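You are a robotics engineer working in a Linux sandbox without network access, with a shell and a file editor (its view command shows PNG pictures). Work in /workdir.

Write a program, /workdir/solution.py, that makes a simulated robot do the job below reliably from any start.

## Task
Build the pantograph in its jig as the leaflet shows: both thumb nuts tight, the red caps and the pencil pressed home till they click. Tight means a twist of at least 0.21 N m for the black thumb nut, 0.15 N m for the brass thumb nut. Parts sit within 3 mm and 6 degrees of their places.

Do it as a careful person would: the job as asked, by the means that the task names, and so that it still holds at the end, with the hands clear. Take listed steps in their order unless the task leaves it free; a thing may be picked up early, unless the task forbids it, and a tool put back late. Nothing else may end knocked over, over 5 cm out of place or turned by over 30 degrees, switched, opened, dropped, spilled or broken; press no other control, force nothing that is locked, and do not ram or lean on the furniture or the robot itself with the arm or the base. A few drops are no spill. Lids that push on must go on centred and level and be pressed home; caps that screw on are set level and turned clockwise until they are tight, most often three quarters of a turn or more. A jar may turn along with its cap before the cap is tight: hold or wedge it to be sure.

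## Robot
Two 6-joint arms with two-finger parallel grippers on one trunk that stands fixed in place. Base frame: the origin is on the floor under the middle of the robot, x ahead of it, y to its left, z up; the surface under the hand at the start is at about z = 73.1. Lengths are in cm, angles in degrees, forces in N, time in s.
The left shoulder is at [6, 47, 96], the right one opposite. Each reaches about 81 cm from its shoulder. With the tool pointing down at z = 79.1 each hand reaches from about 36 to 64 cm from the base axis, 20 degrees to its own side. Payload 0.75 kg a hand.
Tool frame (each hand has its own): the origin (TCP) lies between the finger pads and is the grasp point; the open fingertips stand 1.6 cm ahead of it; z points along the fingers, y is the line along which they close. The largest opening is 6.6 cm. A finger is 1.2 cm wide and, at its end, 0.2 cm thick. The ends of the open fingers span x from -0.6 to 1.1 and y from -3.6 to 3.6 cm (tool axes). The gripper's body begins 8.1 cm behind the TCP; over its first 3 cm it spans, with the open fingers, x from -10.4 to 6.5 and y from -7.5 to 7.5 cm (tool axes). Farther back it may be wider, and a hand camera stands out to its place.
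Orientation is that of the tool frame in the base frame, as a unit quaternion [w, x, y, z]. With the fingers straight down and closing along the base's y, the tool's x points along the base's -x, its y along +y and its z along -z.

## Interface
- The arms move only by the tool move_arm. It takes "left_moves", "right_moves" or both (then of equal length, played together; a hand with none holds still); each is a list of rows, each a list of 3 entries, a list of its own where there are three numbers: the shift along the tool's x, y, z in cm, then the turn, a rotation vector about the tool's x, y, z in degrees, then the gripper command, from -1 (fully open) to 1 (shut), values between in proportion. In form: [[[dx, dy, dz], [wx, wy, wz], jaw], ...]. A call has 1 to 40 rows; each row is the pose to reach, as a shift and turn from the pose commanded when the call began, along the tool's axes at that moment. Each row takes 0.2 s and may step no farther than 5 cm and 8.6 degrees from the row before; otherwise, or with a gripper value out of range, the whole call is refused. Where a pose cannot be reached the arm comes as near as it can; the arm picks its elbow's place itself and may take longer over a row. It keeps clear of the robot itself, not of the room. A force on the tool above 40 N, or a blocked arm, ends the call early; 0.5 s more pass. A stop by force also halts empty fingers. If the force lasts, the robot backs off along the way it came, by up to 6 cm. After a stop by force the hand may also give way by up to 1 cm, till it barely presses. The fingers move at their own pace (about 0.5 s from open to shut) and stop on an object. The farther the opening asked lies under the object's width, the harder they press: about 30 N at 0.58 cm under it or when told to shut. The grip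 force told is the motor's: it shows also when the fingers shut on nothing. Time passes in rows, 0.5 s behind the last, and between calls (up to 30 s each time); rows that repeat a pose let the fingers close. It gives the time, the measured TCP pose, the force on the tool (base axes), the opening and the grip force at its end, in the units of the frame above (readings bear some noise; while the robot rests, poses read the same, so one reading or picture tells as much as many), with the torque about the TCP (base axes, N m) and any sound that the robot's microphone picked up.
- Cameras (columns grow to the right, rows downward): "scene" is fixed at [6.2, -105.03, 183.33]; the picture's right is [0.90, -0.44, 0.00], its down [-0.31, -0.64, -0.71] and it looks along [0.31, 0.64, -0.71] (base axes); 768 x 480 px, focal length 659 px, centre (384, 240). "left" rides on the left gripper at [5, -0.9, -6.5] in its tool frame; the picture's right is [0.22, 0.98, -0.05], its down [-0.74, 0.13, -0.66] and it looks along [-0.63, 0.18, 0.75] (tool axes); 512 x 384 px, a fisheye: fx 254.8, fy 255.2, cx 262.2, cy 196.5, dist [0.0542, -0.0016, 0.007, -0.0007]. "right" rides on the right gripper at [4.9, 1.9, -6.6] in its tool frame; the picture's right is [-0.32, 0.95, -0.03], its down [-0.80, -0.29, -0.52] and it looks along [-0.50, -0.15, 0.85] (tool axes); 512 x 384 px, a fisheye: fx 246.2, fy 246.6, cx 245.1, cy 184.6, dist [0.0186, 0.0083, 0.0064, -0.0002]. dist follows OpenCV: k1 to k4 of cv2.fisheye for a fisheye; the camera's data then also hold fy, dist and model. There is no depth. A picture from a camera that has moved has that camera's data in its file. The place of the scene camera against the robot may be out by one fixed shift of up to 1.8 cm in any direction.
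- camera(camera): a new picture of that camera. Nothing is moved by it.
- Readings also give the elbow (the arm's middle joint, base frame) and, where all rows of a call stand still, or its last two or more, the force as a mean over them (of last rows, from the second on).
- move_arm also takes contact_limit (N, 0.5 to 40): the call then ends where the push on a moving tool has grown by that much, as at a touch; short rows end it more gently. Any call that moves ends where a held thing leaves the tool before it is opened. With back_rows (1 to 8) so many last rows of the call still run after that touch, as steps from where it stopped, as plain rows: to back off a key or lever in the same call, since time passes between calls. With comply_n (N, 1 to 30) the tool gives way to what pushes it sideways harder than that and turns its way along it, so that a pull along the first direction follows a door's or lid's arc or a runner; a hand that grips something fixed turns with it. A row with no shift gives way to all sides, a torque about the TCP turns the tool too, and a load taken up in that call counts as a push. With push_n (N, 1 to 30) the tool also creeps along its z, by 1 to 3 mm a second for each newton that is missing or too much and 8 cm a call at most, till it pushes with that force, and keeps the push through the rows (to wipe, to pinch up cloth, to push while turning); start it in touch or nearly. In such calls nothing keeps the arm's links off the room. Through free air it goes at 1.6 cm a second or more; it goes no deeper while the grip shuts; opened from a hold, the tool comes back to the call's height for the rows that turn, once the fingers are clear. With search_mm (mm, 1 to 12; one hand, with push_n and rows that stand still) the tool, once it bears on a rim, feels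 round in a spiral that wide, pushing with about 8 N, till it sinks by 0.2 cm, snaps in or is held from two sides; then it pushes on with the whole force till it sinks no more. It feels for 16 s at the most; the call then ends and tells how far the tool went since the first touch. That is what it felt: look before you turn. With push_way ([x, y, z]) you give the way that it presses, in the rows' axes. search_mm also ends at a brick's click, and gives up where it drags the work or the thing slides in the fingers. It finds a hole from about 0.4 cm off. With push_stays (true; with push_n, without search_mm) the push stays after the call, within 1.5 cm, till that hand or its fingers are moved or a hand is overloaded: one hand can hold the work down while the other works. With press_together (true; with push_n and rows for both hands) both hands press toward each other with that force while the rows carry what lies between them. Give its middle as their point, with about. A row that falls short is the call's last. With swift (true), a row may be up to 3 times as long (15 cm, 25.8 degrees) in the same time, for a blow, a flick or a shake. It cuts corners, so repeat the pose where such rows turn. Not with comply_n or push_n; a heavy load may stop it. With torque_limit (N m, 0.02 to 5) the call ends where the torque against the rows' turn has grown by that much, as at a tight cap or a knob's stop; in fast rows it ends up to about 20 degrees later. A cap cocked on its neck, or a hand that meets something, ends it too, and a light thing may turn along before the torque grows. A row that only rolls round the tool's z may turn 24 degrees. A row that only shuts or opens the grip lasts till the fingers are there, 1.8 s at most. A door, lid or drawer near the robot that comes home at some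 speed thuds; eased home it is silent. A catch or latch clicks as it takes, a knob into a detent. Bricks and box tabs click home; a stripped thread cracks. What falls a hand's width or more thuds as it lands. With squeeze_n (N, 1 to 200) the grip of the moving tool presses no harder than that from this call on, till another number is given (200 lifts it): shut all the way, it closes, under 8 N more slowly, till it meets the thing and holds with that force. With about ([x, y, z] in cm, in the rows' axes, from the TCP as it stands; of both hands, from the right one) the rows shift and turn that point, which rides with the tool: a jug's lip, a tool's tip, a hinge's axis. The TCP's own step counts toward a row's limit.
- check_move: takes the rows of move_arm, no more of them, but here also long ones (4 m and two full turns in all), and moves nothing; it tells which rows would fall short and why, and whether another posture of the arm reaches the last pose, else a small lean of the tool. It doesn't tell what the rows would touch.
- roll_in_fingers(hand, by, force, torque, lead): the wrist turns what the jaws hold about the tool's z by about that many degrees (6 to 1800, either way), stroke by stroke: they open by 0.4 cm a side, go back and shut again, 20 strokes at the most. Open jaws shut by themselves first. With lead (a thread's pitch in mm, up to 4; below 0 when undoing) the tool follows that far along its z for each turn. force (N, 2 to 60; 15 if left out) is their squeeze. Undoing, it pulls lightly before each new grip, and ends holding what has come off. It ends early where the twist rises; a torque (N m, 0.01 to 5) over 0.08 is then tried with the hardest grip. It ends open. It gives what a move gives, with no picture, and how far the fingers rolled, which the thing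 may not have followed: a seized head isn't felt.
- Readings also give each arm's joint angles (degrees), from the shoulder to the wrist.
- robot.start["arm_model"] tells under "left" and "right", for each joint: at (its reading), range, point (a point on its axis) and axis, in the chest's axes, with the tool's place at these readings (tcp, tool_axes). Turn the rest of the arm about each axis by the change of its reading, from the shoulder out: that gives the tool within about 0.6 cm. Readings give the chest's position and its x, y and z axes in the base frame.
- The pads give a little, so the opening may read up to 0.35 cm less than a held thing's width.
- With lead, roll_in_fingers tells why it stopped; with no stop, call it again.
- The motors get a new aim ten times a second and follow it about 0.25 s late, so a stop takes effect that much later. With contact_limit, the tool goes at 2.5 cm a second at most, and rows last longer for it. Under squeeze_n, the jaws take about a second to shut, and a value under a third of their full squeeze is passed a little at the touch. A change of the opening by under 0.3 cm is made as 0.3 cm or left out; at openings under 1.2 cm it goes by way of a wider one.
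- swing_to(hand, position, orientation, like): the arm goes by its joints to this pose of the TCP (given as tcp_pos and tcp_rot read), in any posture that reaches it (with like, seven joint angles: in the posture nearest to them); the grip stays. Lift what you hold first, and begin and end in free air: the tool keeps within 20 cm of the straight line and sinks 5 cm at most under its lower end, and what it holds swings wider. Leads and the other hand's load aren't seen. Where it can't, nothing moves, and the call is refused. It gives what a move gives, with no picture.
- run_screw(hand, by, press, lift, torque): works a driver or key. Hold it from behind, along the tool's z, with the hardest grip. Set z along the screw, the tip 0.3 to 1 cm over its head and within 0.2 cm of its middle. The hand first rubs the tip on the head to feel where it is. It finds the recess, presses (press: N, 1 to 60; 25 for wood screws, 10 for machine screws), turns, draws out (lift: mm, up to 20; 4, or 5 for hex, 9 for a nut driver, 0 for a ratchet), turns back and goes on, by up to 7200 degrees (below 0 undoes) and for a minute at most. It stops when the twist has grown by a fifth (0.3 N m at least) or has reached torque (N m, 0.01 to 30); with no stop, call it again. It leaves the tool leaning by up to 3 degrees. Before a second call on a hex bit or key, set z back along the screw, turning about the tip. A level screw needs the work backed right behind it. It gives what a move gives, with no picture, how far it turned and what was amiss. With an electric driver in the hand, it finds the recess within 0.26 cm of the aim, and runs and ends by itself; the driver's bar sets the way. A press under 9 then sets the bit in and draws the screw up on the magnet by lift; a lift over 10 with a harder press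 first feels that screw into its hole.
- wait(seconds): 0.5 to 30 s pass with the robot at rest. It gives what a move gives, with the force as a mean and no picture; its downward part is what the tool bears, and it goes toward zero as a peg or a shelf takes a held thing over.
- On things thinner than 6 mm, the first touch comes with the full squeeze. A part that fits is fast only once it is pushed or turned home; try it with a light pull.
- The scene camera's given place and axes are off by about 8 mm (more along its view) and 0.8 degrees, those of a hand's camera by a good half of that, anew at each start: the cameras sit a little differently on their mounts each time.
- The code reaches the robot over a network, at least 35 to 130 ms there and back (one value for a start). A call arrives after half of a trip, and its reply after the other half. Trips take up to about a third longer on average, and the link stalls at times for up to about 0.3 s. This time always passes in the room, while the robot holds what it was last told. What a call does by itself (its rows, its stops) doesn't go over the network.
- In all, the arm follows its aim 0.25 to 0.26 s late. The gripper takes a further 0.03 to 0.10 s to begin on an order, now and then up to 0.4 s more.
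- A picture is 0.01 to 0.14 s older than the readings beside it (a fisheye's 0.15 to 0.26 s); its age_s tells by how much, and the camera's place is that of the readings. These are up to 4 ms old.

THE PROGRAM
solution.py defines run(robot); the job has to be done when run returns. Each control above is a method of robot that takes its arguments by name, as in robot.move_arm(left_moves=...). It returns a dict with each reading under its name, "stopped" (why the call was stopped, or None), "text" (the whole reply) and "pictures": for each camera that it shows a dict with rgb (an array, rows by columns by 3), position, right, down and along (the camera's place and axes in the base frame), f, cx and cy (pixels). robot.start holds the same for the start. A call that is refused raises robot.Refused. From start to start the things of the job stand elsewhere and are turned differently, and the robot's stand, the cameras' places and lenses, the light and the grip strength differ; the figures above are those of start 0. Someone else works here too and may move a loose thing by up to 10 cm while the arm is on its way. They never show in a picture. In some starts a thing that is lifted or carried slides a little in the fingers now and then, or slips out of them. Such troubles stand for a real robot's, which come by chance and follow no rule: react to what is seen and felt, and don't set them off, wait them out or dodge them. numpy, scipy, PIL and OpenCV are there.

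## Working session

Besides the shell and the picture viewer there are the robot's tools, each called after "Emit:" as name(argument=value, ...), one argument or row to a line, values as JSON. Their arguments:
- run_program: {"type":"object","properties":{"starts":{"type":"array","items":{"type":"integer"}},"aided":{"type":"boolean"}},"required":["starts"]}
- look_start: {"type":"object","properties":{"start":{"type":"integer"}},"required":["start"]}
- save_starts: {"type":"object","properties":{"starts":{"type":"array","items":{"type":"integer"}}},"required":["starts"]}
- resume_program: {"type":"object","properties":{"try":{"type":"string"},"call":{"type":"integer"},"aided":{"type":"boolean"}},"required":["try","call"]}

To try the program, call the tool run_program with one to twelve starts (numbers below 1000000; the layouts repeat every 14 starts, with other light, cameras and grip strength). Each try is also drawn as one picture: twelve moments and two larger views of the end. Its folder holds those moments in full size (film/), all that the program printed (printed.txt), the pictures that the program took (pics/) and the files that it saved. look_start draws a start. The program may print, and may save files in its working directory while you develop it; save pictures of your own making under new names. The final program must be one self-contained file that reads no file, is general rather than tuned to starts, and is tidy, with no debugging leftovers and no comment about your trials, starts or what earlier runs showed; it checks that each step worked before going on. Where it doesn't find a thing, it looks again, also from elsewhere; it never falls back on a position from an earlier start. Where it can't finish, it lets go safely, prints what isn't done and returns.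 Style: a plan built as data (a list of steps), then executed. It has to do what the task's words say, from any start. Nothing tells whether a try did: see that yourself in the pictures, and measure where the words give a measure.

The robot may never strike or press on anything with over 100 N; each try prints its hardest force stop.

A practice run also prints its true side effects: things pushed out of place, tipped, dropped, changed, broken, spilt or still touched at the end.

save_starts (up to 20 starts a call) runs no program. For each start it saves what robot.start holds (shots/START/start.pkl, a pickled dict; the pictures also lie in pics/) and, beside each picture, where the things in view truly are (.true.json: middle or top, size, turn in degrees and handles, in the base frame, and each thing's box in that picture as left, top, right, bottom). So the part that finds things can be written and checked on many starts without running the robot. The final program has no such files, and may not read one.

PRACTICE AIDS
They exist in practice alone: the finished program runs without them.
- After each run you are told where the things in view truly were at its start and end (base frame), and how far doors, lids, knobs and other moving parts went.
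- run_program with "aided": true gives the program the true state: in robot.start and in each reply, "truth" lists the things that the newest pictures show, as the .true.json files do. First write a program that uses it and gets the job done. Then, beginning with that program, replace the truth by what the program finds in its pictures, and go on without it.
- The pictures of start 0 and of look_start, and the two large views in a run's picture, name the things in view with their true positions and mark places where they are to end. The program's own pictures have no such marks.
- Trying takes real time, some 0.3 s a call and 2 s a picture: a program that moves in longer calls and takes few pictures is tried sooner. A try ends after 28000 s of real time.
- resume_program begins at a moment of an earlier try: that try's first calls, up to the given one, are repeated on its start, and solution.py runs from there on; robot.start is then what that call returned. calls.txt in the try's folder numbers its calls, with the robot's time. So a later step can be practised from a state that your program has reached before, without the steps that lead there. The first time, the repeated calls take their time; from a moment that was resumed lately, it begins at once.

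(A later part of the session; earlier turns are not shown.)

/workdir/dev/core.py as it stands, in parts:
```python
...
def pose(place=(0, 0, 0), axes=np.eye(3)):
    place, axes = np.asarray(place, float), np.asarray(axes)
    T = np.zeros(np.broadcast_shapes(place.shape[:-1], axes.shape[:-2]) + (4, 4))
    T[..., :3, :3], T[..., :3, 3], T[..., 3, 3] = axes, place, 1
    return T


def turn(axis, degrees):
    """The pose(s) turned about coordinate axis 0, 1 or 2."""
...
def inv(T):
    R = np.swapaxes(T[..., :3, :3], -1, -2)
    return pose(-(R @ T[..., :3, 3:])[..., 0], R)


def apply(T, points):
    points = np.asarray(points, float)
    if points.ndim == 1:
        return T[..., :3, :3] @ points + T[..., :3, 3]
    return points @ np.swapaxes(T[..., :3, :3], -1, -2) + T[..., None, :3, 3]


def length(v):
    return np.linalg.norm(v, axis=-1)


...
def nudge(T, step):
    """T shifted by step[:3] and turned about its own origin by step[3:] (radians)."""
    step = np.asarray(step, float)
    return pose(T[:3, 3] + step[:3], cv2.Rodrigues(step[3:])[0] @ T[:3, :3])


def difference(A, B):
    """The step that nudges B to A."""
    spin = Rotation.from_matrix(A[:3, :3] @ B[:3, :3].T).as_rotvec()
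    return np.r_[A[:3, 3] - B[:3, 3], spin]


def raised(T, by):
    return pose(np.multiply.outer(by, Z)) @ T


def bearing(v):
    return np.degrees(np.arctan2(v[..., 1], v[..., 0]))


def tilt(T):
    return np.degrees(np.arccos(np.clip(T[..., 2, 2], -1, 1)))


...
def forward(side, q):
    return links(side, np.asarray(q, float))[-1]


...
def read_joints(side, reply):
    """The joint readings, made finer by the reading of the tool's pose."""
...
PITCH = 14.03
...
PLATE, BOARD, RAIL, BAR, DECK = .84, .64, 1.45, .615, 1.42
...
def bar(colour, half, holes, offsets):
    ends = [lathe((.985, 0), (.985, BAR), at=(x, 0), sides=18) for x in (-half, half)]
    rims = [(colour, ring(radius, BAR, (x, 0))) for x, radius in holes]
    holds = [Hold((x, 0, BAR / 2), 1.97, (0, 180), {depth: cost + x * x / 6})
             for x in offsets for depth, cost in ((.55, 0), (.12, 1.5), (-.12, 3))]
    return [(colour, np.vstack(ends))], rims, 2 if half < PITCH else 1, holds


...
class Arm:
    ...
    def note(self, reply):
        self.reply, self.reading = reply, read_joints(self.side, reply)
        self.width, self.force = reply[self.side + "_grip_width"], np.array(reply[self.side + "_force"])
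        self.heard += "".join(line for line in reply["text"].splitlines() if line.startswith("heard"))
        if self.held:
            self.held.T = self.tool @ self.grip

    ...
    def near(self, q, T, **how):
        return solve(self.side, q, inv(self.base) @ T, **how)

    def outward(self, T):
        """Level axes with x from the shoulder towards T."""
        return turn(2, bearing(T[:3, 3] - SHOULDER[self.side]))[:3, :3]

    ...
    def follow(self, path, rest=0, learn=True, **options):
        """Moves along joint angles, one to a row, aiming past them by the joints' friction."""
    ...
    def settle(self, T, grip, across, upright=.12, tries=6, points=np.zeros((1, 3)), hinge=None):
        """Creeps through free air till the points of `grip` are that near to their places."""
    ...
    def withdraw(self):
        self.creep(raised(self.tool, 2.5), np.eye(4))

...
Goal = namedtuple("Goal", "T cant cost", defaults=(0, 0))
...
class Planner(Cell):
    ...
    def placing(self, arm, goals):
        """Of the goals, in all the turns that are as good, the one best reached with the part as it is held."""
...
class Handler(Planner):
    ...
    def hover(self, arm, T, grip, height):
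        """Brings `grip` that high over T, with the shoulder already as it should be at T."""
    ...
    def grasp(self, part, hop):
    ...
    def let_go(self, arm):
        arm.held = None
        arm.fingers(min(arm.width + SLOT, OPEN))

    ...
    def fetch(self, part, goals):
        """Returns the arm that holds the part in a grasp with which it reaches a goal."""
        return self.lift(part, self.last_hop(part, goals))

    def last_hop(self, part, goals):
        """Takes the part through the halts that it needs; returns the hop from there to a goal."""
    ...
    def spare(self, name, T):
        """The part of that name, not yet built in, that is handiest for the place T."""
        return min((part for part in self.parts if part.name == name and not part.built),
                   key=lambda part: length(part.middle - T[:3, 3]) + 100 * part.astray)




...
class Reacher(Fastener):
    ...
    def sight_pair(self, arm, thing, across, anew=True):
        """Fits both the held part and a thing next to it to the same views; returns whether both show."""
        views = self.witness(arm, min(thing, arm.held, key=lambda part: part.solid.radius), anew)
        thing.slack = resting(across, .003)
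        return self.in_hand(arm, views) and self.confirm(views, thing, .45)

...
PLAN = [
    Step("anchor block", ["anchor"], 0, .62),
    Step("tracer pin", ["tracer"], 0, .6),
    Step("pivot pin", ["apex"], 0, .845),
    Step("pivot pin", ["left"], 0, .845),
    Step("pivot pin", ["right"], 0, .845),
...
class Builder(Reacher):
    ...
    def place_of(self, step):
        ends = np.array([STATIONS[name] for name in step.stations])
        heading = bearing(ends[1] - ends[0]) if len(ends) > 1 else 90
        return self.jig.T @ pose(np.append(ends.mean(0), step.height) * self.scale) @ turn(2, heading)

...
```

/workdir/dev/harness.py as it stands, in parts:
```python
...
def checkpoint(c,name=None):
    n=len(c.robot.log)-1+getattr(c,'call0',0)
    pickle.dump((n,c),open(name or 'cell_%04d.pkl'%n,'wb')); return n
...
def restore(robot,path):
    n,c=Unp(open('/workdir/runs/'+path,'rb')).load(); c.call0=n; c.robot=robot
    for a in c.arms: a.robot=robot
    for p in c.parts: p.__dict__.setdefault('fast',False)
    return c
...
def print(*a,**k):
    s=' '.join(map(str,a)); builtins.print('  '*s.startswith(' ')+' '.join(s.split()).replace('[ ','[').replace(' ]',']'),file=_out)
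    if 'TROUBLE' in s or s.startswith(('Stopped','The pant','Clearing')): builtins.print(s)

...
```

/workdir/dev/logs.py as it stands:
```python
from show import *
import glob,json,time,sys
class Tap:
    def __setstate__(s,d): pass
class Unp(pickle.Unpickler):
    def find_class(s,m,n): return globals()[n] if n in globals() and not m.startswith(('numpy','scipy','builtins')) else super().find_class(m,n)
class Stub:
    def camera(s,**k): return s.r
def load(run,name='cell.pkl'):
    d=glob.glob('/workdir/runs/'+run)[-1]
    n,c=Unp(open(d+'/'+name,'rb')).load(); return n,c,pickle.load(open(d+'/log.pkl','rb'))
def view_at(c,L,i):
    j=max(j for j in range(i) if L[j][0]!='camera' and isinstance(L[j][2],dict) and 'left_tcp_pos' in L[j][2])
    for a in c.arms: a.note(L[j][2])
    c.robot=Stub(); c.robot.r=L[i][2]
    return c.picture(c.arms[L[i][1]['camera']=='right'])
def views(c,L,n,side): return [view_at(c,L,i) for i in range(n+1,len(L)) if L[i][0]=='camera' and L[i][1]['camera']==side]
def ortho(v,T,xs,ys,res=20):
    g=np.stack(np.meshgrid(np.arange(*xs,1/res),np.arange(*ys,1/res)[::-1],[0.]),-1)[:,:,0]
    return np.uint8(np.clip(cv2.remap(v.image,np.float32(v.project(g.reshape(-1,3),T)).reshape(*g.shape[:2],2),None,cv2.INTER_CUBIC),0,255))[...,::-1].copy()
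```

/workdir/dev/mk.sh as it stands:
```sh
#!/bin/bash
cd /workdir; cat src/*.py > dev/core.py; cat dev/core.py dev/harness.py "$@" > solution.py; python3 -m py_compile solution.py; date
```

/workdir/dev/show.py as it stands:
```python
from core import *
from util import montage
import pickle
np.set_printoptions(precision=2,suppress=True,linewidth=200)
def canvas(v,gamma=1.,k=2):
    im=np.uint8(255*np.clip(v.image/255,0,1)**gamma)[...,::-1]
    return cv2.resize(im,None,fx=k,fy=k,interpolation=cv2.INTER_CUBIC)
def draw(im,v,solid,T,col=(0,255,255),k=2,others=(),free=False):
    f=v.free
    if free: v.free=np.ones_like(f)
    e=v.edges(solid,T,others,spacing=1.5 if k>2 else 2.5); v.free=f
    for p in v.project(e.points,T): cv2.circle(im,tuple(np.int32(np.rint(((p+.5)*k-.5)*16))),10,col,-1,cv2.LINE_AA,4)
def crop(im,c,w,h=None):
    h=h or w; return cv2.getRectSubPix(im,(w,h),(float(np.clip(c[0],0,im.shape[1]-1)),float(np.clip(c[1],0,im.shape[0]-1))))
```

```bash
cd /workdir && cat src/20_solids.py; cat dev/calls.py
```

```text
# ------------------------------------------------------------------ solids

# Middle and spread of log(R/G), log(B/G) and log(G), taking the table as white.
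COLOURS = {
    "table": ((0, 0, -.05), (.04, .04, .25)),
    "plate": ((-.30, -.07, -.8), (.08, .09, .45)),
    "board": ((-.165, .125, -1), (.05, .06, .5)),
    "wood": ((.14, -.2, -1.4), (.11, .1, .55)),
    "pale wood": ((.16, -.31, -.4), (.06, .1, .35)),
    "red wood": ((.43, -.17, -1.1), (.12, .11, .4)),
    "tube": ((.3, -.4, -.95), (.09, .12, .4)),
    "grey": ((-.06, .075, -.85), (.05, .055, .45)),
    "steel": ((-.02, .03, -.45), (.06, .06, .5)),
    "white": ((0, 0, -.25), (.045, .045, .45)),
    "black": ((-.035, .04, -1.75), (.07, .08, .4)),
    "brass": ((.2, -1, -.6), (.12, .35, .7)),
    "red": ((1.4, .05, -1.6), (.45, .35, .8)),
    "green": ((-.8, -.44, -.75), (.22, .18, .4)),
}
TINTS = np.array(list(COLOURS.values()))


def box(x, y, z):
    """The corners of a box; a single number stands for a span of minus to plus that."""
    spans = [s if np.ndim(s) else (-s, s) for s in (x, y, z)]
    return np.array(list(itertools.product(*spans)), float)


def ring(radius, z, at=(0, 0), sides=20):
    a = (np.arange(sides) + .5) * 2 * np.pi / sides
    radius = radius * 2 / (1 + np.cos(np.pi / sides))
    return np.c_[at[0] + radius * np.cos(a), at[1] + radius * np.sin(a), np.full(sides, z)]


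def lathe(*profile, at=(0, 0), sides=20):
    """The corners of a turned piece with a convex profile of (radius, z) pairs."""
    return np.vstack([ring(radius, z, at, sides) for radius, z in profile])


def oblong(x, y, z):
    return np.array([(x, y, z), (-x, y, z), (-x, -y, z), (x, -y, z)])


class Solid:
    """A union of convex pieces, with points along its edges to match with pictures.

    pieces are (colour, corners); holes are (colour, rim), anticlockwise seen from outside.
    """

    def __init__(self, pieces, holes=(), scale=1.):
        self.planes, self.balls, edges, volumes = [], [], [], []
        names = list(COLOURS)
        for colour, corners in pieces:
            corners = corners * scale
            hull = ConvexHull(corners)
            normals, middle = hull.equations[:, :3], corners.mean(0)
            self.planes.append(np.unique(hull.equations.round(5), axis=0))
            self.balls.append((middle, length(corners - middle).max()))
            volumes.append(hull.volume)
            for (face, k), other in np.ndenumerate(hull.neighbors):
                if other > face and normals[face] @ normals[other] < .9999:
                    a, b = corners[np.delete(hull.simplices[face], k)]
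                    edges.append((a, b, normals[face], normals[other], names.index(colour), False))
        for colour, rim in holes:
            up = unit(np.cross(rim[1] - rim[0], rim[2] - rim[1]))
            for a, b in zip(rim * scale, np.roll(rim, -1, 0) * scale):
                edges.append((a, b, up, unit(np.cross(up, b - a)), names.index(colour), True))
        a, b, first, second, colour, rim = map(np.array, zip(*edges))
        counts = np.maximum(1, np.round(length(b - a) / .2)).astype(int)
        i = np.repeat(np.arange(len(edges)), counts)
        self.steps = ((b - a) / counts[:, None])[i]
        self.points = a[i] + self.steps * np.concatenate([np.arange(n) + .5 for n in counts])[:, None]
        self.sides, self.tints, self.rim = np.stack([first[i], second[i]]), TINTS[colour[i]], rim[i]
        self.sharp = (first * second).sum(1)[i] < .72
        self.rank, self.lengthy = np.arange(len(i)) * .618034 % 1, counts[i] > 50
        self.corners = np.vstack([corners for _, corners in pieces]) * scale
        self.low, self.high = self.corners.min(0), self.corners.max(0)
        self.middle, self.radius = (self.low + self.high) / 2, length(self.high - self.low) / 2
        self.balance = np.average([middle for middle, _ in self.balls], 0, volumes)
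        cloud = np.vstack([self.corners, self.points])
        self.cloud = cloud[np.unique(np.round(cloud / .45), axis=0, return_index=True)[1]]
        inner = np.random.default_rng(0).uniform(self.low, self.high, (1500, 3))
        depth = np.array([(inner @ p[:, :3].T + p[:, 3]).max(1) for p in self.planes])
        deep = np.flatnonzero(depth.min(0) < -.1)[:20]
        self.inner = inner[deep]
        self.inner_tints = TINTS[[names.index(pieces[k][0]) for k in depth.argmin(0)[deep]]]

    def facing(self, eye):
        """Which edge points show as an outline or a crease from the eye."""
        first, second = ((eye - self.points) * self.sides).sum(-1) > 0
        return np.flatnonzero(np.where(self.rim, first, (first ^ second) | (first & self.sharp)))

    def hides(self, eye, points, grow=-.01):
        """Whether the solid stands between the eye and each of the points."""
        hidden, rays = np.zeros(len(points), bool), points - eye
        squares = (rays * rays).sum(1)
        for planes, (middle, radius) in zip(self.planes, self.balls):
            nearest = eye + rays * np.clip(rays @ (middle - eye) / squares, 0, 1)[:, None]
            i = np.flatnonzero(~hidden & (length(nearest - middle) < radius + 2 * abs(grow)))
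            slope = planes[:, :3] @ rays[i].T + 1e-12
            t = (grow - planes[:, :3] @ eye - planes[:, 3])[:, None] / slope
            enter = np.where(slope < 0, t, 0).max(0, initial=0)
            hidden[i] = enter < np.where(slope > 0, t, 1).min(0, initial=1)
        return hidden

    def distance(self, points, far=3.):
        """How far the points are outside the solid, up to `far`; never too much."""
        flat = points.reshape(-1, 3)
        gaps, squares = np.full(len(flat), far), np.einsum("ij,ij->i", flat, flat)
        for planes, (middle, radius) in zip(self.planes, self.balls):
            i = np.flatnonzero(squares - 2 * flat @ middle < (radius + far)**2 - middle @ middle)
            gaps[i] = np.minimum(gaps[i], (planes[:, :3] @ flat[i].T + planes[:, 3:]).max(0))
        return gaps.reshape(points.shape[:-1])


# One finger in the tool's frame, with y counted outwards from its pad.
FINGER = Solid([("black", np.vstack([box((-.13, .8), (0, .2), (1.5, 1.58)),
                                     box((-1.3, 2), (.5, 2.2), (-4.1, -4)),
                                     box((-2.2, 2.05), (.7, 2.6), (-8.1, -6))])),
                ("black", np.vstack([box((1, 2), (.53, 2.5), (-6, -4)),
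                                     box((1, 2.7), (.58, 2.55), (-5.5, -4.5))]))])
PALM = Solid([("black", box(2.3, 7.5, (-10.3, -7.3))),
              ("black", box((-4, 2), 2.2, (-20, -8.3))),
              ("black", box((2, 6.5), 2.9, (-9.6, -7))),
              ("black", np.array([(x, y, z) for y in (-2.2, 2.2) for x, z in (
                  (-10.4, -9.6), (-11.5, -11.8), (-7.8, -14), (-4, -13), (-4, -11.5))]))])
LOWER_ARM = Solid([("black", box(3, 4, (-30, 2)))])
PLATFORM = Solid([("black", box((10, 19.5), 65, (70, 84)))])


# The jig's frame has its origin on the plate under the tracer and x towards the apex.
# Sizes are those of a kit whose long bars measure 30 cm; each kit's scale is measured.
PITCH = 14.03
STATIONS = {"tracer": (0, 0), "anchor": (0, 18.036), "left": (10.748, 9.018),
            "apex": (21.496, 0), "right": (10.748, -9.018), "pencil": (0, -18.036)}
PLATE, BOARD, RAIL, BAR, DECK = .84, .64, 1.45, .615, 1.42


def make_jig(scale):
    outline = [(-3.61, -21.08), (2.11, -21.08), (24.51, -3.12), (24.51, 3.12), (3.1, 22.17),
               (-3.61, 22.17)]
    frame = np.append(STATIONS["anchor"], 0)
    rest = apply(pose((2.79, -15.68, 0)) @ turn(2, 40), box(.715, 1.335, (0, 2.09)))
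    pivots = [STATIONS[name] for name in ("left", "apex", "right")]
    fittings = [box(1.39, 1.39, (0, 1.195)), box(2.335, 2.95, (0, .62)) + frame, rest]
    fittings += [lathe((1.395, 0), (1.395, .845), at=at) for at in pivots]
    rims = [oblong(.78, .78, 1.195), oblong(1.73, 2.36, .62) + frame]
    rims += [ring(.752, .845, at) for at in pivots]
    plate = np.array([(x, y, z) for x, y in outline for z in (-PLATE, 0)])
    return Solid([("plate", plate)] + [("wood", piece) for piece in fittings],
                 [("wood", rim) for rim in rims], scale)


# A place to hold a part: the point between the pads, the width there, the bearings of the tool's x
# in the part's frame, and how far the fingertips may reach past the point, with the cost of each depth.
Hold = namedtuple("Hold", "point width bearings depths")
PITCHES = np.r_[-180:-30:15, -30:70:5, 70:110:10, 120:180:15]
FINGERTIP = np.array([.3, 0, 1.58])
ROUND = 24


class Part(Solid):
    """A solid that is handled: its symmetry about z, the ways it can lie, and its grasps."""

    def __init__(self, pieces, holes, symmetry, holds, scale):
        super().__init__(pieces, holes, scale)
        self.symmetry, self.spins = symmetry, turn(2, np.arange(symmetry) * 360 / symmetry)
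        self.stances = self.find_stances()
        self.rank[self.lengthy] *= 3     # a bar's ends and holes tell more than its long sides
        if holds:
            self.find_grasps(holds, scale)

    def find_grasps(self, holds, scale):
        """Tool poses in the part's frame at which the shut fingers touch it only where they should."""
        point, width, angle, depth, pitch, cost = map(np.array, zip(*(
            (hold.point, hold.width * scale, angle, depth, pitch, cost) for hold in holds
            for angle in hold.bearings for depth, cost in hold.depths.items() for pitch in PITCHES)))
        grasps = (pose(point * scale) @ turn(2, angle) @ turn(1, 180 - pitch)
                  @ pose(np.outer(depth * scale, Z) - FINGERTIP))
        finger = grasps @ pose(np.outer(width / 2 + .15, Y))
        fits = FINGER.distance(apply(inv(finger), self.cloud)).min(1) > .1
        fits &= self.distance(apply(finger, FINGER.corners)).min(1) > .1
        self.grasps, self.widths, self.costs = grasps[fits], width[fits], cost[fits]

    def find_stances(self):
        """Its poses at rest on the level z = 0, the upright one first."""
        downs, stances = [-Z], [np.eye(4)]
        planes = np.unique(ConvexHull(self.corners).equations.round(4), axis=0)
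        for down, level in zip(planes[:, :3], planes[:, 3]):
            height = -(down @ self.balance + level)
            face = self.corners[self.corners @ down + level > -.005]
            stands = (planes @ np.append(self.balance + height * down, 1)).max() < .002
            known = (apply(self.spins, down) @ np.array(downs).T).max() > .98
            if stands and not known and length(np.ptp(face, axis=0)) > .6 * height:
                T = turn(1, np.degrees(np.arccos(-down[2]))) @ turn(2, -bearing(down))
                stances.append(pose(-apply(T, self.middle) * (1, 1, 0) - level * Z) @ T)
                downs.append(down)
        return stances

    def headings(self, stance, step):
        """The stance, turned about the vertical in all ways that differ."""
        period = 360 / self.symmetry if abs(stance[2, 2]) > .999 else 360
        return turn(2, np.arange(0, 1 if period < 20 else period, step)) @ stance


def bar(colour, half, holes, offsets):
    ends = [lathe((.985, 0), (.985, BAR), at=(x, 0), sides=18) for x in (-half, half)]
    rims = [(colour, ring(radius, BAR, (x, 0))) for x, radius in holes]
    holds = [Hold((x, 0, BAR / 2), 1.97, (0, 180), {depth: cost + x * x / 6})
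             for x in offsets for depth, cost in ((.55, 0), (.12, 1.5), (-.12, 3))]
    return [(colour, np.vstack(ends))], rims, 2 if half < PITCH else 1, holds


def nut(colour, radius, hub, bore):
    return ([(colour, lathe((radius, .48), (radius, 1.56))), (colour, lathe((hub, 0), (hub, .48)))],
            [(colour, ring(bore, 1.56)), (colour, ring(bore, 0)[::-1])],
            ROUND, [axial(1.02, 2 * radius, {.55: 0, .25: 1.5})])


def axial(z, width, depths, bearings=(0,)):
    return Hold((0, 0, z), width, bearings, depths)


# The parts that stand upright only in their stands, and how high they sit in them.
POINTED = {"pencil": .48, "tracer pin": .05}


def make_parts(scale):
    """The parts, each with its origin under its middle as it stands upright."""
    inner = [(x, .355) for x in (-PITCH / 3, 0, PITCH / 3)]
    plank, rims, _, holds = bar("pale wood", PITCH, inner + [(-PITCH, .355)], range(-6, 10, 3))
    shapes = {
        "anchor block": ([("grey", box(2.275, 1.66, (0, 1.4))),
                          ("steel", lathe((.355, 1.4), (.355, 2.92), (.25, 3.04)))], [], 2,
                         [axial(2.5, .71, {.65: 9, .3: 10}, range(0, 180, 30)),
                          axial(1.3, 3.32, {.45: 0}), axial(1.3, 4.55, {.45: .5}, (90,))]),
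        "tracer pin": ([("brass", box(.69, .69, (.66, 1.4))), ("black", lathe((.05, 0), (.26, .66))),
                        ("brass", lathe((.22, 1.4), (.22, 2.6))),
                        ("brass", lathe((.295, 2.6), (.295, 3.43), (.23, 3.51)))], [], 4,
                       [axial(2.7, .58, {.9: 0, .4: 1.5}, range(0, 90, 15))]),
        "pivot pin": ([("white", lathe((.72, 0), (.72, 1.36))),
                       ("white", lathe((.3, 1.36), (.3, 3.48), (.15, 3.675)))], [], ROUND,
                      [axial(2.6, .6, {.9: 0, .4: 1.5}), axial(3.2, .6, {.4: 2.5, .2: 5})]),
        "anchor bar": bar("pale wood", PITCH, inner + [(-PITCH, .45), (PITCH, .355)], range(-6, 7, 3)),
        "short bar": bar("red wood", PITCH / 2, [(-PITCH / 2, .365), (PITCH / 2, .365)], (-3, 0, 3)),
        "pencil bar": (plank + [("brass", lathe((.78, BAR), (.78, 2.07), at=(PITCH, 0)))],
                       rims + [("brass", ring(.415, 2.07, (PITCH, 0)))], 1, holds),
        "red cap": ([("red", lathe((.82, 0), (.82, 1.28), (.66, 1.46)))], [("red", ring(.33, 0)[::-1])],
                    ROUND, [axial(.95, 1.64, {.6: 0}), axial(.7, 1.64, {.4: 1}),
                            axial(1.15, 1.64, {.2: 3, 0: 7, -.2: 12})]),
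        "brass thumb nut": nut("brass", 1.27, .6, .315),
        "black thumb nut": nut("black", 1.62, .75, .415),
        "pencil": ([("green", lathe((.365, 1.), (.365, 8.77))), ("green", lathe((.66, 4.1), (.66, 5.55))),
                    ("pale wood", lathe((.04, 0), (.36, 1.)))], [], ROUND,
                   [axial(7., .73, {.9: 0}), axial(4.9, 1.32, {.35: 2})]),
        "pencil stand": ([("tube", lathe((.76, 0), (.76, 4.6)))], [], ROUND, []),
        "tracer stand": ([("wood", box(1.395, 1.395, (0, 1.17)))], [], 4, []),
    }
    return {name: Part(*shape, scale) for name, shape in shapes.items()}


import pickle,numpy as np,sys,glob
r,side,a,b=sys.argv[1:5]
log=pickle.load(open(glob.glob(f'/workdir/runs/{r}*')[0]+'/log.pkl','rb'))
for i in range(int(a),int(b)):
    n,k,rep=log[i]
    if isinstance(rep,dict) and side+'_tcp_pos' in rep and n!='camera': print(i,len(k.get(side+'_moves',[])),*rep[side+'_tcp_pos'],'w',rep[side+'_grip_width'],'F',*np.round(rep[side+'_force']).astype(int),'q',*np.delete(rep[side+'_joint angles'],2))
    else: print(i,n)
```

```bash
cd /workdir && for s in 2 5 16 19; do grep -A12 "pencil bar \['apex'" runs/049_start$s/trace.txt | cut -c1-150; done; cat > dev/t30.py <<'E'
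from logs import *
np.set_printoptions(precision=1,suppress=True,linewidth=200)
for run,n0 in (('049_start2',367),('049_start16',380),('049_start19',335)):
    n,c,L=load(run,'cell_%04d.pkl'%n0)
    arm=c.arms[1]
    print(run)
    held=False;cnt=0
    for i in range(n0+1,len(L)):
        name,k,r=L[i]
        if name=='camera' or not isinstance(r,dict): continue
        if 'right_moves' in k:
            w=r['right_grip_width']
            if held and cnt<2:
                cnt+=1
                rows=k['right_moves']
                T0=forward('right',q)
                Ts=np.array([T0@pose(a,Rotation.from_rotvec(b,degrees=True).as_matrix()) for a,b,_ in rows])
                print(i,len(rows),'tilt',tilt(Ts@G))
                print('   z',Ts[:,2,3]); print('  yaw',bearing((Ts@G)[:,:3,0]))
                print('  step',length(np.diff(Ts[:,:3,3],axis=0)))
                print('  q',q,read_joints('right',r))
            if not held and abs(w-1.8)<.12 and r['right_grasp_force']>10:
                held=True; q=read_joints('right',r); T=forward('right',q); G=inv(T)@pose(T[:3,3])@turn(2,bearing(T[:3,0])); print('grasp',i,T[:3,3])
        q=read_joints('right',r)
E
cd dev && python3 t30.py
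```

```text
367 pencil bar ['apex', 'pencil']
  picked left w 1.78/1.86 m 0.90 lean 9 [0.03 0. 0.35] [-0.02 0. 0.4]
  picked right w 1.44/1.55 m 0.77 lean 20 [0.12 0.04 0.86] [0.06 0.02 0.91]
  perched [0.01 0.03 0.09]
  picked right w 1.78/1.86 m 0.84 lean 20 [0.03 -0. 0.38] [0.04 -0. 0.4]
  rides False 0.11 [-0.01 0.02 -0.23]
  grip [0.03 0.02 0.01 -0.02 -0.08 -0.13] m 0.79 [36.1 61.5 40.4 2.1 62. -6.8] 0
  settled [-0.13 0.01 0.23] [-0. 1.8 0.2] [15. -1. -0.]
  pecked [-0.32 -0.03 -0.65] [-0.1 1.8 -0.2] [11. -1. -2.]
  pecked [-0.04 -0.03 -0.56] [0. 1. -0.4] [-1. 0. -1.]
  lower [-0.18 -0.02 -0.08] [0. 0.6 -0.4] [4. 1. -0.]
  seated True 0.80 311 [-0.06 -0.11 0.03 -0.17 -0.01 -0.31]
  seated False 0.37 69 [0. 0. 0.1 0. 0. 0.]
337 pencil bar ['apex', 'pencil']
  picked left w 1.85/1.92 m 0.87 lean 0 [0.24 -0. 0.34] [-0. 0. 0.42]
  [348] move_arm: stopped in row 19 (left hand): the held thing left the tool; the commanded pose is now the measured one []
  TROUBLE ['apex', 'pencil'] the pencil bar slipped from the fingers
  picked right w 1.51/1.60 m 0.80 lean 45 [0.03 0.01 0.87] [0.08 -0.11 0.98]
  perched [-0.09 -0.01 0.03]
  picked right w 1.85/1.92 m 0.86 lean 15 [-0.03 0. 0.45] [0.03 0. 0.41]
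  [393] move_arm: None ['heard: thud, thud, thud']
  rides False 0.14 [-0.03 0.08 0.24]
  [397] move_arm: stopped in row 6 (right hand): the held thing left the tool; the commanded pose is now the measured one []
  TROUBLE ['apex', 'pencil'] the pencil bar slipped from the fingers
  seated False 0.15 473 [0. 0. 0.1 0. 0. 0.]
  TROUBLE ['apex', 'pencil'] the fingers missed the pencil bar
380 pencil bar ['apex', 'pencil']
  picked left w 1.79/1.86 m 0.90 lean 10 [-0.05 0. 0.33] [-0.02 0. 0.4]
  picked right w 1.46/1.55 m 0.81 lean 20 [0.17 0.03 0.88] [0.06 0.01 0.91]
  perched [-0.02 -0.02 0.]
  picked right w 1.79/1.86 m 0.88 lean 20 [-0.01 0. 0.45] [0.04 -0. 0.4]
  rides False 0.11 [-0.01 0.04 -0.06]
  grip [-0.08 -0. -0. 0.17 -0.22 -0.18] m 0.81 [35.9 60.2 42.5 2.8 59.2 -7.2] 0
  settled [-0.1 0.04 0.18] [0.1 2.7 -0.1] [14. 0. -2.]
  pecked [-0.03 0.03 0.18] [0.1 2.4 -0.] [1. -1. 0.]
  pecked [0.09 -0.03 -0.26] [0.1 1.8 -0.2] [11. -0. 0.]
  lower [0.03 -0.05 0.47] [-0.1 1.3 0.1] [12. 0. -0.]
  lower [0.11 -0.06 -0.06] [-0.1 0.5 -0.] [15. 0. 2.]
  seated True 0.83 301 [0.08 -0.01 0.03 -0.27 -0.07 0.03]
335 pencil bar ['apex', 'pencil']
  picked left w 1.83/1.92 m 0.86 lean 0 [0.04 -0. 0.31] [0. 0. 0.42]
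  picked right w 1.50/1.60 m 0.79 lean 24 [0.05 0.04 0.95] [0.07 0.05 0.94]
  perched [-0.01 0.01 0.16]
  picked right w 1.83/1.92 m 0.88 lean 15 [-0.03 -0. 0.45] [0.03 0. 0.41]
  rides True 0.70 [0. 0.02 -0.04]
  grip [-0.01 0.01 -0.02 -0.28 -0.01 0.11] m 0.67 [35.8 60.6 39.3 1.1 66.7 -6.8] 0
  settled [-0.06 0.02 0.45] [0.1 1.2 0.1] [10. -1. -2.]
  pecked [-0.13 -0.04 -0.24] [-0.1 0.9 0.1] [14. -0. -1.]
  pecked [-0.17 0.07 -0.71] [0.2 0.7 0.] [14. 0. -0.]
  lower [-0.06 0.06 0.05] [0.2 -0.2 -0.1] [12. -0. -1.]
  seated True 0.75 274 [-0.09 0.01 0.04 -0.12 0.18 0.01]
  seated True 0.75 134 [-0.09 -0.09 0.18 -1.51 1.83 -3.1]
049_start2
grasp 404 [32.6 -4.6 74.5]
405 4 tilt [1.2 2.8 4.2 5.4]
   z [75.2 75.6 76.  76.4]
  yaw [-120.3 -120.4 -120.4 -120.4]
  step [0.4 0.4 0.4]
  q [ 57.7  38.3 100.9   1.2  19.9  -3.3] [57.6 38.3 95.4  1.  31.5 -2.9]
406 26 tilt [5.3 5.4 5.  4.8 7.4 7.2 7.  6.9 6.7 6.5 6.4 6.2 6.  5.9 5.7 5.6 5.4 5.2 5.1 4.9 4.8 4.6 4.5 4.9 4.9 4.9]
   z [76.7 77.8 79.8 81.9 79.6 79.7 79.8 79.9 80.  80.1 80.2 80.3 80.4 80.5 80.6 80.7 80.8 80.9 81.  81.1 81.2 81.3 81.4 79.4 79.4 79.4]
  yaw [-120.1 -120.1 -120.1 -120.1 -121.1 -122.  -123.  -124.  -125.  -125.9 -126.9 -127.9 -128.9 -129.9 -130.8 -131.8 -132.8 -133.8 -134.8 -135.7 -136.7 -137.7 -138.7 -138.7 -138.7 -138.7]
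  step [1.2 2.  2.1 2.5 1.4 1.4 1.4 1.4 1.4 1.4 1.4 1.4 1.4 1.4 1.3 1.3 1.3 1.3 1.3 1.3 1.3 1.3 2.1 0.  0. ]
  q [57.6 38.3 95.4  1.  31.5 -2.9] [37.2 60.2 40.4  0.6 61.7 -4.5]
049_start16
grasp 418 [32.5 -4.5 74.5]
419 4 tilt [1.9 3.6 5.  6.3]
   z [74.9 75.3 75.7 76.1]
  yaw [-120.2 -120.2 -120.3 -120.3]
  step [0.4 0.4 0.4]
  q [ 57.7  38.1 101.7   3.   18.2  -5.1] [57.6 38.1 95.8  1.8 30.3 -3.5]
420 26 tilt [5.3 5.4 5.  4.9 6.9 6.7 6.6 6.4 6.3 6.1 5.9 5.8 5.6 5.5 5.3 5.2 5.  4.9 4.7 4.6 4.4 4.3 4.1 4.5 4.5 4.5]
   z [76.7 77.8 79.8 81.9 80.1 80.2 80.3 80.4 80.5 80.6 80.7 80.8 81.  81.1 81.2 81.3 81.4 81.5 81.6 81.7 81.8 81.9 82.  79.9 79.9 79.9]
  yaw [-120.4 -120.4 -120.4 -120.4 -121.4 -122.3 -123.3 -124.3 -125.3 -126.2 -127.2 -128.2 -129.2 -130.1 -131.1 -132.1 -133.1 -134.  -135.  -136.  -137.  -137.9 -138.9 -138.9 -138.9 -138.9]
  step [1.2 2.  2.1 2.2 1.4 1.4 1.4 1.4 1.4 1.4 1.4 1.4 1.4 1.4 1.4 1.3 1.3 1.3 1.3 1.3 1.3 1.3 2.1 0.  0. ]
  q [57.6 38.1 95.8  1.8 30.3 -3.5] [37.1 59.8 41.1  1.  60.4 -4.6]
049_start19
grasp 371 [33.  -0.3 74.5]
372 4 tilt [0.4 1.3 2.1 2.8]
   z [75.3 75.7 76.1 76.5]
  yaw [-92.5 -92.5 -92.4 -92.4]
  step [0.4 0.4 0.4]
  q [ 56.6  46.7  81.5  14.3  39.9 -40.7] [ 56.6  46.7  77.3  12.6  47.2 -38.7]
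373 21 tilt [2.2 2.2 1.8 1.8 4.6 4.6 4.7 4.7 4.7 4.7 4.6 4.6 4.5 4.4 4.3 4.2 4.1 3.9 4.3 4.3 4.3]
   z [77.2 78.4 80.3 82.3 79.9 80.  80.2 80.3 80.5 80.6 80.8 80.9 81.1 81.2 81.4 81.6 81.7 81.9 79.9 79.9 79.9]
  yaw [ -92.3  -92.3  -92.2  -92.1  -95.4  -98.7 -101.9 -105.2 -108.5 -111.9 -115.3 -118.7 -122.1 -125.6 -129.  -132.6 -136.1 -139.7 -139.7 -139.7 -139.7]
  step [1.2 2.  2.  3.  1.9 1.9 1.9 1.9 1.9 1.9 1.9 1.9 1.9 1.9 1.9 1.9 1.9 2.1 0.  0. ]
  q [ 56.6  46.7  77.3  12.6  47.2 -38.7] [35.3 61.2 37.2  3.1 69.3 -6. ]
```

```bash
cd /workdir && ls runs/049_start2 | head -30; cat > dev/t31.py <<'E'
from logs import *
np.set_printoptions(precision=1,suppress=True,linewidth=200)
for run,n0 in (('049_start2',367),('049_start16',380),('049_start5',337)):
    n,c,L=load(run,'cell_%04d.pkl'%n0)
    last=None
    for i in range(n0+1,len(L)):
        name,k,r=L[i]
        if isinstance(r,dict) and r.get('truth') and name=='camera':
            s=[(np.round(t['centre'],1).tolist(),t['tilt']) for t in r['truth'] if t['name']=='red cap' and t['centre'][1]>-25]
            if s and s!=last: print(run,i,s); last=s
E
cd dev; python3 t31.py
```

```text
calls.txt
cell_0076.pkl
cell_0110.pkl
cell_0132.pkl
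cell_0208.pkl
cell_0245.pkl
cell_0265.pkl
cell_0308.pkl
cell_0332.pkl
cell_0367.pkl
cell_0430.pkl
film
film.png
log.pkl
pics
printed.txt
snaps.pkl
solution.py
trace.txt
```

```bash
cd /workdir/dev; cat > t31.py <<'E'
from logs import *
np.set_printoptions(precision=1,suppress=True,linewidth=200)
for run,n0 in (('049_start2',367),('049_start16',380),('049_start5',337)):
    n,c,L=load(run,'cell_%04d.pkl'%n0)
    last=None
    for i in range(n0+1,len(L)):
        name,k,r=L[i]
        if isinstance(r,dict) and r.get('truth') and name=='camera':
            s=[(t['name'][:8],np.round(t['centre'],1).tolist(),t['tilt']) for t in r['truth'] if ('cap' in t['name'] or t['name']=='pencil bar') and t['centre'][1]>-25]
            if s and s!=last: print(run,i,s); last=s
E
python3 t31.py
```

```text
049_start2 369 [('pencil b', [39.0, 33.6, 75.0], 0)]
049_start2 376 [('pencil b', [32.8, -4.6, 74.3], 2)]
049_start2 384 [('pencil b', [32.9, -4.8, 73.5], 0)]
049_start2 390 [('pencil b', [32.9, -4.8, 73.5], 0), ('pivot ca', [39.4, 6.7, 74.8], 2)]
049_start2 401 [('pencil b', [32.9, -4.8, 73.5], 0), ('pivot ca', [39.5, 6.8, 73.8], 0)]
049_start2 407 [('pencil b', [57.6, -8.0, 80.2], 2), ('pivot ca', [40.5, 8.4, 73.3], 90)]
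049_start2 411 [('pencil b', [57.5, -8.0, 78.7], 3), ('pivot ca', [40.5, 8.4, 73.3], 90)]
049_start2 423 [('pencil b', [57.7, -8.0, 76.4], 0), ('pivot ca', [40.5, 8.4, 73.3], 90)]
049_start16 382 [('pencil b', [39.0, 33.6, 75.0], 0)]
049_start16 389 [('pencil b', [32.9, -4.7, 74.7], 1)]
049_start16 395 [('pencil b', [32.9, -4.8, 73.5], 0)]
049_start16 401 [('pencil b', [32.9, -4.8, 73.5], 0), ('pivot ca', [39.6, 6.9, 75.2], 2)]
049_start16 412 [('pencil b', [32.9, -4.8, 73.5], 0), ('pivot ca', [39.3, 6.8, 73.8], 0)]
049_start16 421 [('pencil b', [57.7, -7.8, 80.4], 3), ('pivot ca', [53.7, 9.7, 74.2], 90)]
049_start16 425 [('pencil b', [57.8, -7.8, 79.3], 3), ('pivot ca', [53.7, 9.7, 74.2], 90)]
049_start16 427 [('pencil b', [57.8, -7.8, 79.2], 3), ('pivot ca', [53.7, 9.7, 74.2], 90)]
049_start16 438 [('pencil b', [57.9, -7.9, 76.4], 0), ('pivot ca', [53.7, 9.7, 74.2], 90)]
049_start5 339 [('pencil b', [46.4, 36.6, 74.9], 0)]
049_start5 352 [('pencil b', [36.6, 4.1, 73.5], 0)]
049_start5 371 [('pencil b', [36.6, 4.1, 73.5], 0), ('pivot ca', [38.1, 17.8, 75.0], 3)]
049_start5 385 [('pencil b', [36.6, 4.1, 73.5], 0), ('pivot ca', [38.3, 17.6, 73.8], 0)]
049_start5 394 [('pencil b', [56.9, -9.4, 80.1], 4), ('pivot ca', [-7.5, 21.5, 5.4], 90)]
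049_start5 401 [('pencil b', [55.2, -7.6, 75.0], 180), ('pivot ca', [-7.5, 21.5, 5.4], 90)]
049_start5 462 [('pencil b', [32.8, -9.6, 73.2], 178), ('pivot ca', [-7.5, 21.5, 5.4], 90)]
049_start5 470 [('pencil b', [32.8, -9.4, 72.8], 177), ('pivot ca', [-7.5, 21.5, 5.4], 90)]
049_start5 479 [('pencil b', [32.8, -9.4, 73.0], 177), ('pivot ca', [-7.5, 21.5, 5.4], 90), ('pivot ca', [26.0, 2.4, 75.3], 1)]
049_start5 481 [('pencil b', [32.7, -9.5, 72.9], 177), ('pivot ca', [-7.5, 21.5, 5.4], 90), ('pivot ca', [26.0, 2.4, 75.3], 1)]
049_start5 483 [('pencil b', [32.7, -9.5, 72.8], 177), ('pivot ca', [-7.5, 21.5, 5.4], 90), ('pivot ca', [35.7, 0.4, 74.5], 1)]
049_start5 492 [('pencil b', [32.7, -9.5, 72.8], 177), ('pivot ca', [-7.5, 21.5, 5.4], 90), ('pivot ca', [35.7, 0.1, 73.2], 0)]
049_start5 525 [('pencil b', [32.7, -9.5, 72.8], 177), ('pivot ca', [-7.5, 21.5, 5.4], 90), ('pivot ca', [39.4, -21.3, 75.1], 3)]
049_start5 537 [('pencil b', [32.7, -9.5, 72.8], 177), ('pivot ca', [-7.5, 21.5, 5.4], 90), ('pivot ca', [39.3, -21.5, 73.9], 3)]
049_start5 544 [('pencil b', [57.0, -9.5, 79.2], 177), ('pivot ca', [-7.5, 21.5, 5.4], 90), ('pivot ca', [78.6, -22.3, 73.3], 90)]
049_start5 548 [('pencil b', [56.9, -9.7, 78.4], 178), ('pivot ca', [-7.5, 21.5, 5.4], 90), ('pivot ca', [78.6, -22.3, 73.3], 90)]
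049_start5 560 [('pencil b', [56.9, -9.4, 75.0], 180), ('pivot ca', [-7.5, 21.5, 5.4], 90), ('pivot ca', [78.6, -22.3, 73.3], 90)]
```

```bash
cd /workdir; cat dev/x15.py; cat > dev/x23.py <<'E'
def truth(c):
    c.robot.camera(camera='scene'); c.robot.camera(camera='right') if not any('cap' in t['name'] and t['centre'][1]>-20 for t in c.robot.truth) else 0
    return [(np.array(t['centre']),t['tilt']) for t in c.robot.truth if 'cap' in t['name'] and t['centre'][1]>-20],[(np.array(t['centre']),t['tilt'],t.get('turn')) for t in c.robot.truth if t['name']=='pencil bar']
def main(robot):
    c=restore(robot,'049_start2/cell_0076.pkl')
    for a in c.arms: a.note(robot.start)
    step=PLAN[8]; place=c.place_of(step); bar=c.spare(step.part,place)
    perch = pose(np.array([-PITCH, 0, BAR]) * c.scale)
    cap, goals = c.spare("red cap", place), c.goals(step, place)
    hop = c.last_hop(bar, goals)
    arm = c.fetch(cap, [Goal(bar.T @ perch)])
    spin = inv(bar.T) @ c.placing(arm, [Goal(bar.T @ perch)]).T
    c.hover(arm, bar.T @ spin, arm.grip, 1.2)
    c.sight_pair(arm, bar, .1)
    arm.settle(raised(bar.T @ spin, .08), arm.grip, .04, .08, tries=8)
    c.let_go(arm); arm.withdraw()
    c.grasp(bar,hop); arm=hop.arm
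    print(checkpoint(c))
    def st(w):
        caps,bars=truth(c)
        print(w,'tilt %.1f'%tilt(bar.T),arm.q.round(1),[(apply(inv(bar.T@perch),p),t) for p,t in caps],[(apply(inv(bar.T),p),t) for p,t,_ in bars])
    st('grasped')
    def go(T,pace):
        start=bar.T; gap=difference(T,start); n=int(max(length(gap[:3]),14*length(gap[3:]))/pace)+1; path=[arm.q]
        for k in range(n): path.append(arm.near(path[-1],nudge(start,gap*(k+1)/n),grip=arm.grip))
        arm.follow(path[1:])
    T=pose(bar.T[:3,3])@turn(2,bearing(bar.T[:3,0]))
    for h in (1,3,7,10): go(raised(T,h),.3); st('up %d'%h)
    T=raised(T,10); out=arm.outward(T)[:,0]
    for pace in (.3,.6,1.2):
        go(pose(10*out)@T,pace); st('out %.1f'%pace)
        go(T,pace); st('in %.1f'%pace)
    for a in range(2,30,2):
        go(T@turn(0,a),.3); st('roll %d'%a)
E
dev/mk.sh dev/x23.py
```

```text
def pick_up(robot):
    """The checkpoint, among those listed, that fits the state this run starts from."""
    def miss(p): return sum(np.abs(a.reading-read_joints(a.side,robot.start)).max() for a in restore(robot,p).arms)
    c=restore(robot,min(FROM,key=miss) if len(FROM)>1 else FROM[0]); S=make_parts(c.scale)
    for p in c.parts: p.solid=S[p.name]
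    return c
def main(robot):
    if 'left_tcp_pos' not in robot.start: robot.start=robot.wait(seconds=.5)
    c=pick_up(robot)
    for st in c.plan()[sum(p.built for p in c.parts):][:COUNT]:
        print(checkpoint(c),st.part,st.stations)
        c.carry_out(st)
    print(checkpoint(c))
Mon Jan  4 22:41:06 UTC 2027
```

Emit:
resume_program(
  try="049_start2",
  call=76,
  aided=true,
)

```text
start 2: the program ran to its end; ended at 361 s after 91 calls; force stops 0; side effects: pg long high is still touched; picture: runs/050_start2/film.png
truly, at the start (base frame, cm): anchor block middle [72.4, -33.1, 74.6], turned -126.0 degrees; tracer pin middle [64.0, -43.3, 74.8], turned 71.0 degrees; pivot pin middle [58.9, -31.7, 74.9], turned 148.0 degrees; pivot pin middle [56.5, -32.9, 74.9], turned 11.0 degrees; pivot pin middle [54.4, -37.7, 74.9], turned -144.0 degrees; anchor bar middle [37.9, 40.2, 74.3], turned 179.0 degrees; pencil bar middle [39.0, 33.6, 75.0], turned -171.0 degrees; short bar middle [34.3, 28.6, 74.3], turned 15.0 degrees; short bar middle [36.4, 24.0, 74.3], turned -161.0 degrees; black thumb nut middle [69.0, -41.1, 73.9], turned -176.0 degrees; brass thumb nut middle [66.1, -38.1, 73.9], turned -10.0 degrees; pivot cap middle [62.3, -32.7, 73.8], turned -97.0 degrees; pivot cap middle [58.9, -35.9, 73.8], turned -167.0 degrees; pivot cap middle [57.3, -41.3, 73.8], turned -101.0 degrees; green pencil middle [70.0, -45.6, 77.7], turned 159.0 degrees; parts board middle [64.3, -37.1, 75.0], turned -111.0 degrees
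truly, at the end (base frame, cm): anchor block middle [72.4, -33.1, 74.6], turned -126.0 degrees; tracer pin middle [64.0, -43.3, 74.8], turned 71.0 degrees; pivot pin middle [58.9, -31.7, 74.9], turned 148.0 degrees; pivot pin middle [56.5, -32.9, 74.9], turned 11.0 degrees; pivot pin middle [54.4, -37.7, 74.9], turned -144.0 degrees; anchor bar middle [37.9, 40.2, 74.3], turned 179.0 degrees; pencil bar middle [32.4, -4.4, 83.4], turned -119.0 degrees; short bar middle [34.3, 28.6, 74.3], turned 15.0 degrees; short bar middle [36.4, 24.0, 74.3], turned -161.0 degrees; black thumb nut middle [69.0, -41.1, 73.9], turned -176.0 degrees; brass thumb nut middle [66.1, -38.1, 73.9], turned -10.0 degrees; pivot cap middle [30.2, 2.9, 73.3], turned 6.0 degrees; pivot cap middle [58.9, -35.9, 73.8], turned -167.0 degrees; pivot cap middle [57.3, -41.3, 73.8], turned -101.0 degrees; green pencil middle [70.0, -45.6, 77.7], turned 159.0 degrees; parts board middle [40.9, 33.7, 73.3], turned -72.0 degrees
```

```bash
cd /workdir; cat runs/050*/trace.txt
```

```text
  picked left w 1.78/1.86 m 0.90 lean 9 [-0.02 -0. 0.32] [-0.02 0. 0.4]
  picked right w 1.44/1.55 m 0.74 lean 20 [0.07 0.02 0.9] [0.06 0.02 0.91]
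  picked right w 1.78/1.86 m 0.87 lean 20 [0.05 0. 0.42] [0.04 -0. 0.4]
118
grasped tilt 0.2 [57. 38.4 100.5 2.2 21.5 -5.] [(array([-0.22, -0.27, 0.7]), 0)] [(array([-0.18, -0.32, 1.02]), 0)]
up 1 tilt 0.3 [57. 37.2 100.5 2.1 23.1 -5.1] [(array([-0.29, -0.26, 0.8]), 0)] [(array([-0.21, -0.22, 1.11]), 0)]
up 3 tilt 0.3 [57. 34.4 100.5 1.8 26. -4.5] [(array([-0.31, -0.27, 0.76]), 0)] [(array([-0.18, -0.26, 1.07]), 0)]
up 7 tilt 0.2 [57. 29.3 100.2 1.6 31.2 -4.4] [(array([-0.2 , -0.27, 0.78]), 0)] [(array([-0.21, -0.24, 1.03]), 0)]
up 10 tilt 0.1 [57.1 26. 99.1 1.5 35.7 -4.2] [(array([-0.23, -0.26, 0.74]), 0)] [(array([-0.15, -0.21, 1.]), 0)]
out 0.3 tilt 0.5 [56.9 43.7 66.8 1.2 50.5 -3.5] [(array([-0.31, -0.41, 0.75]), 0)] [(array([-0.19, -0.37, 1.03]), 0)]
in 0.3 tilt 0.2 [57.1 26. 99.1 1. 35.6 -3.7] [(array([-0.27, -0.28, 0.8]), 0)] [(array([-0.14, -0.27, 1.06]), 0)]
out 0.6 tilt 0.3 [57. 43.6 67. 0.9 50.2 -3.3] [(array([-0.22, -0.39, 0.81]), 0)] [(array([-0.19, -0.37, 1.03]), 0)]
in 0.6 tilt 0.3 [57.2 25.9 99. 0.7 35.6 -3.4] [(array([-0.24, -0.32, 0.77]), 0)] [(array([-0.11, -0.29, 1.05]), 0)]
out 1.2 tilt 0.2 [57.1 43.3 67.5 0.9 49.9 -3.6] [(array([-0.3 , -0.42, 0.81]), 0)] [(array([-0.22, -0.37, 1.06]), 0)]
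in 1.2 tilt 0.2 [56.8 26.2 98.7 1.7 35.7 -4.3] [(array([-0.24, -0.36, 0.78]), 0)] [(array([-0.16, -0.25, 1.08]), 0)]
roll 2 tilt 1.9 [57.8 26. 99.1 -2.1 35.3 -1.] [(array([-0.2 , -0.34, 0.69]), 2)] [(array([-0.12, -0.25, 1.01]), 2)]
roll 4 tilt 3.7 [58.8 26. 99. -5.6 35.7 2.] [(array([-0.29, -0.28, 0.8]), 4)] [(array([-0.21, -0.21, 1.05]), 4)]
roll 6 tilt 5.8 [59.9 26. 99.3 -9.6 35.7 5.6] [(array([-0.29, -0.26, 0.83]), 6)] [(array([-0.22, -0.23, 1.08]), 6)]
roll 8 tilt 7.7 [60.7 26.2 99. -13.1 36.3 8.8] [(array([-0.27, -0.28, 0.79]), 8)] [(array([-0.15, -0.26, 1.12]), 8)]
roll 10 tilt 9.7 [61.7 26.4 99.1 -16.8 36.6 11.9] [(array([-0.16, -0.2 , 0.77]), 10)] [(array([-0.17, -0.21, 1.08]), 10)]
roll 12 tilt 11.7 [62.6 26.5 99. -20.4 36.9 14.9] [(array([-0.2 , -0.14, 0.8]), 12)] [(array([-0.16, -0.26, 1.1]), 12)]
roll 14 tilt 13.6 [63.5 26.6 99.1 -23.5 37.6 17.5] [(array([-0.2 , -0.17, 0.79]), 14)] [(array([-0.21, -0.23, 1.07]), 14)]
roll 16 tilt 15.5 [64.4 26.8 99.1 -27. 38.2 20.8] [(array([-0.23, -0.17, 0.89]), 16)] [(array([-0.19, -0.29, 1.14]), 16)]
roll 18 tilt 17.7 [65.5 27.3 99. -30.5 39. 23.8] [(array([-0.19, -0.14, 0.92]), 18)] [(array([-0.2 , -0.22, 1.14]), 18)]
roll 20 tilt 19.6 [66.3 27.7 98.9 -33.3 39.9 25.9] [(array([-0.84, -3.72, -1.12]), 71)] [(array([-0.11, -0.23, 1.17]), 20)]
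  [84] move_arm: None ['heard: thud']
roll 22 tilt 21.6 [67.2 28.1 98.6 -36.5 41. 28.9] [(array([7.46, -8.55, -7.06]), 90)] [(array([-0.15, -0.23, 1.11]), 22)]
roll 24 tilt 23.6 [68. 28.6 98.6 -39.1 42.1 30.9] [(array([7.91, -9.44, -6.36]), 90)] [(array([-0.19, -0.22, 1.22]), 24)]
roll 26 tilt 25.5 [69. 29.1 98.5 -41.4 43.5 32.9] [(array([7.78, -9.52, -6.02]), 90)] [(array([-0.15, -0.15, 1.15]), 26)]
roll 28 tilt 27.4 [69.7 29.4 98.4 -44.2 44.3 35.] [(array([7.96, -9.79, -5.85]), 90)] [(array([-0.11, -0.21, 1.16]), 27)]
cpu 3 calls 91
```

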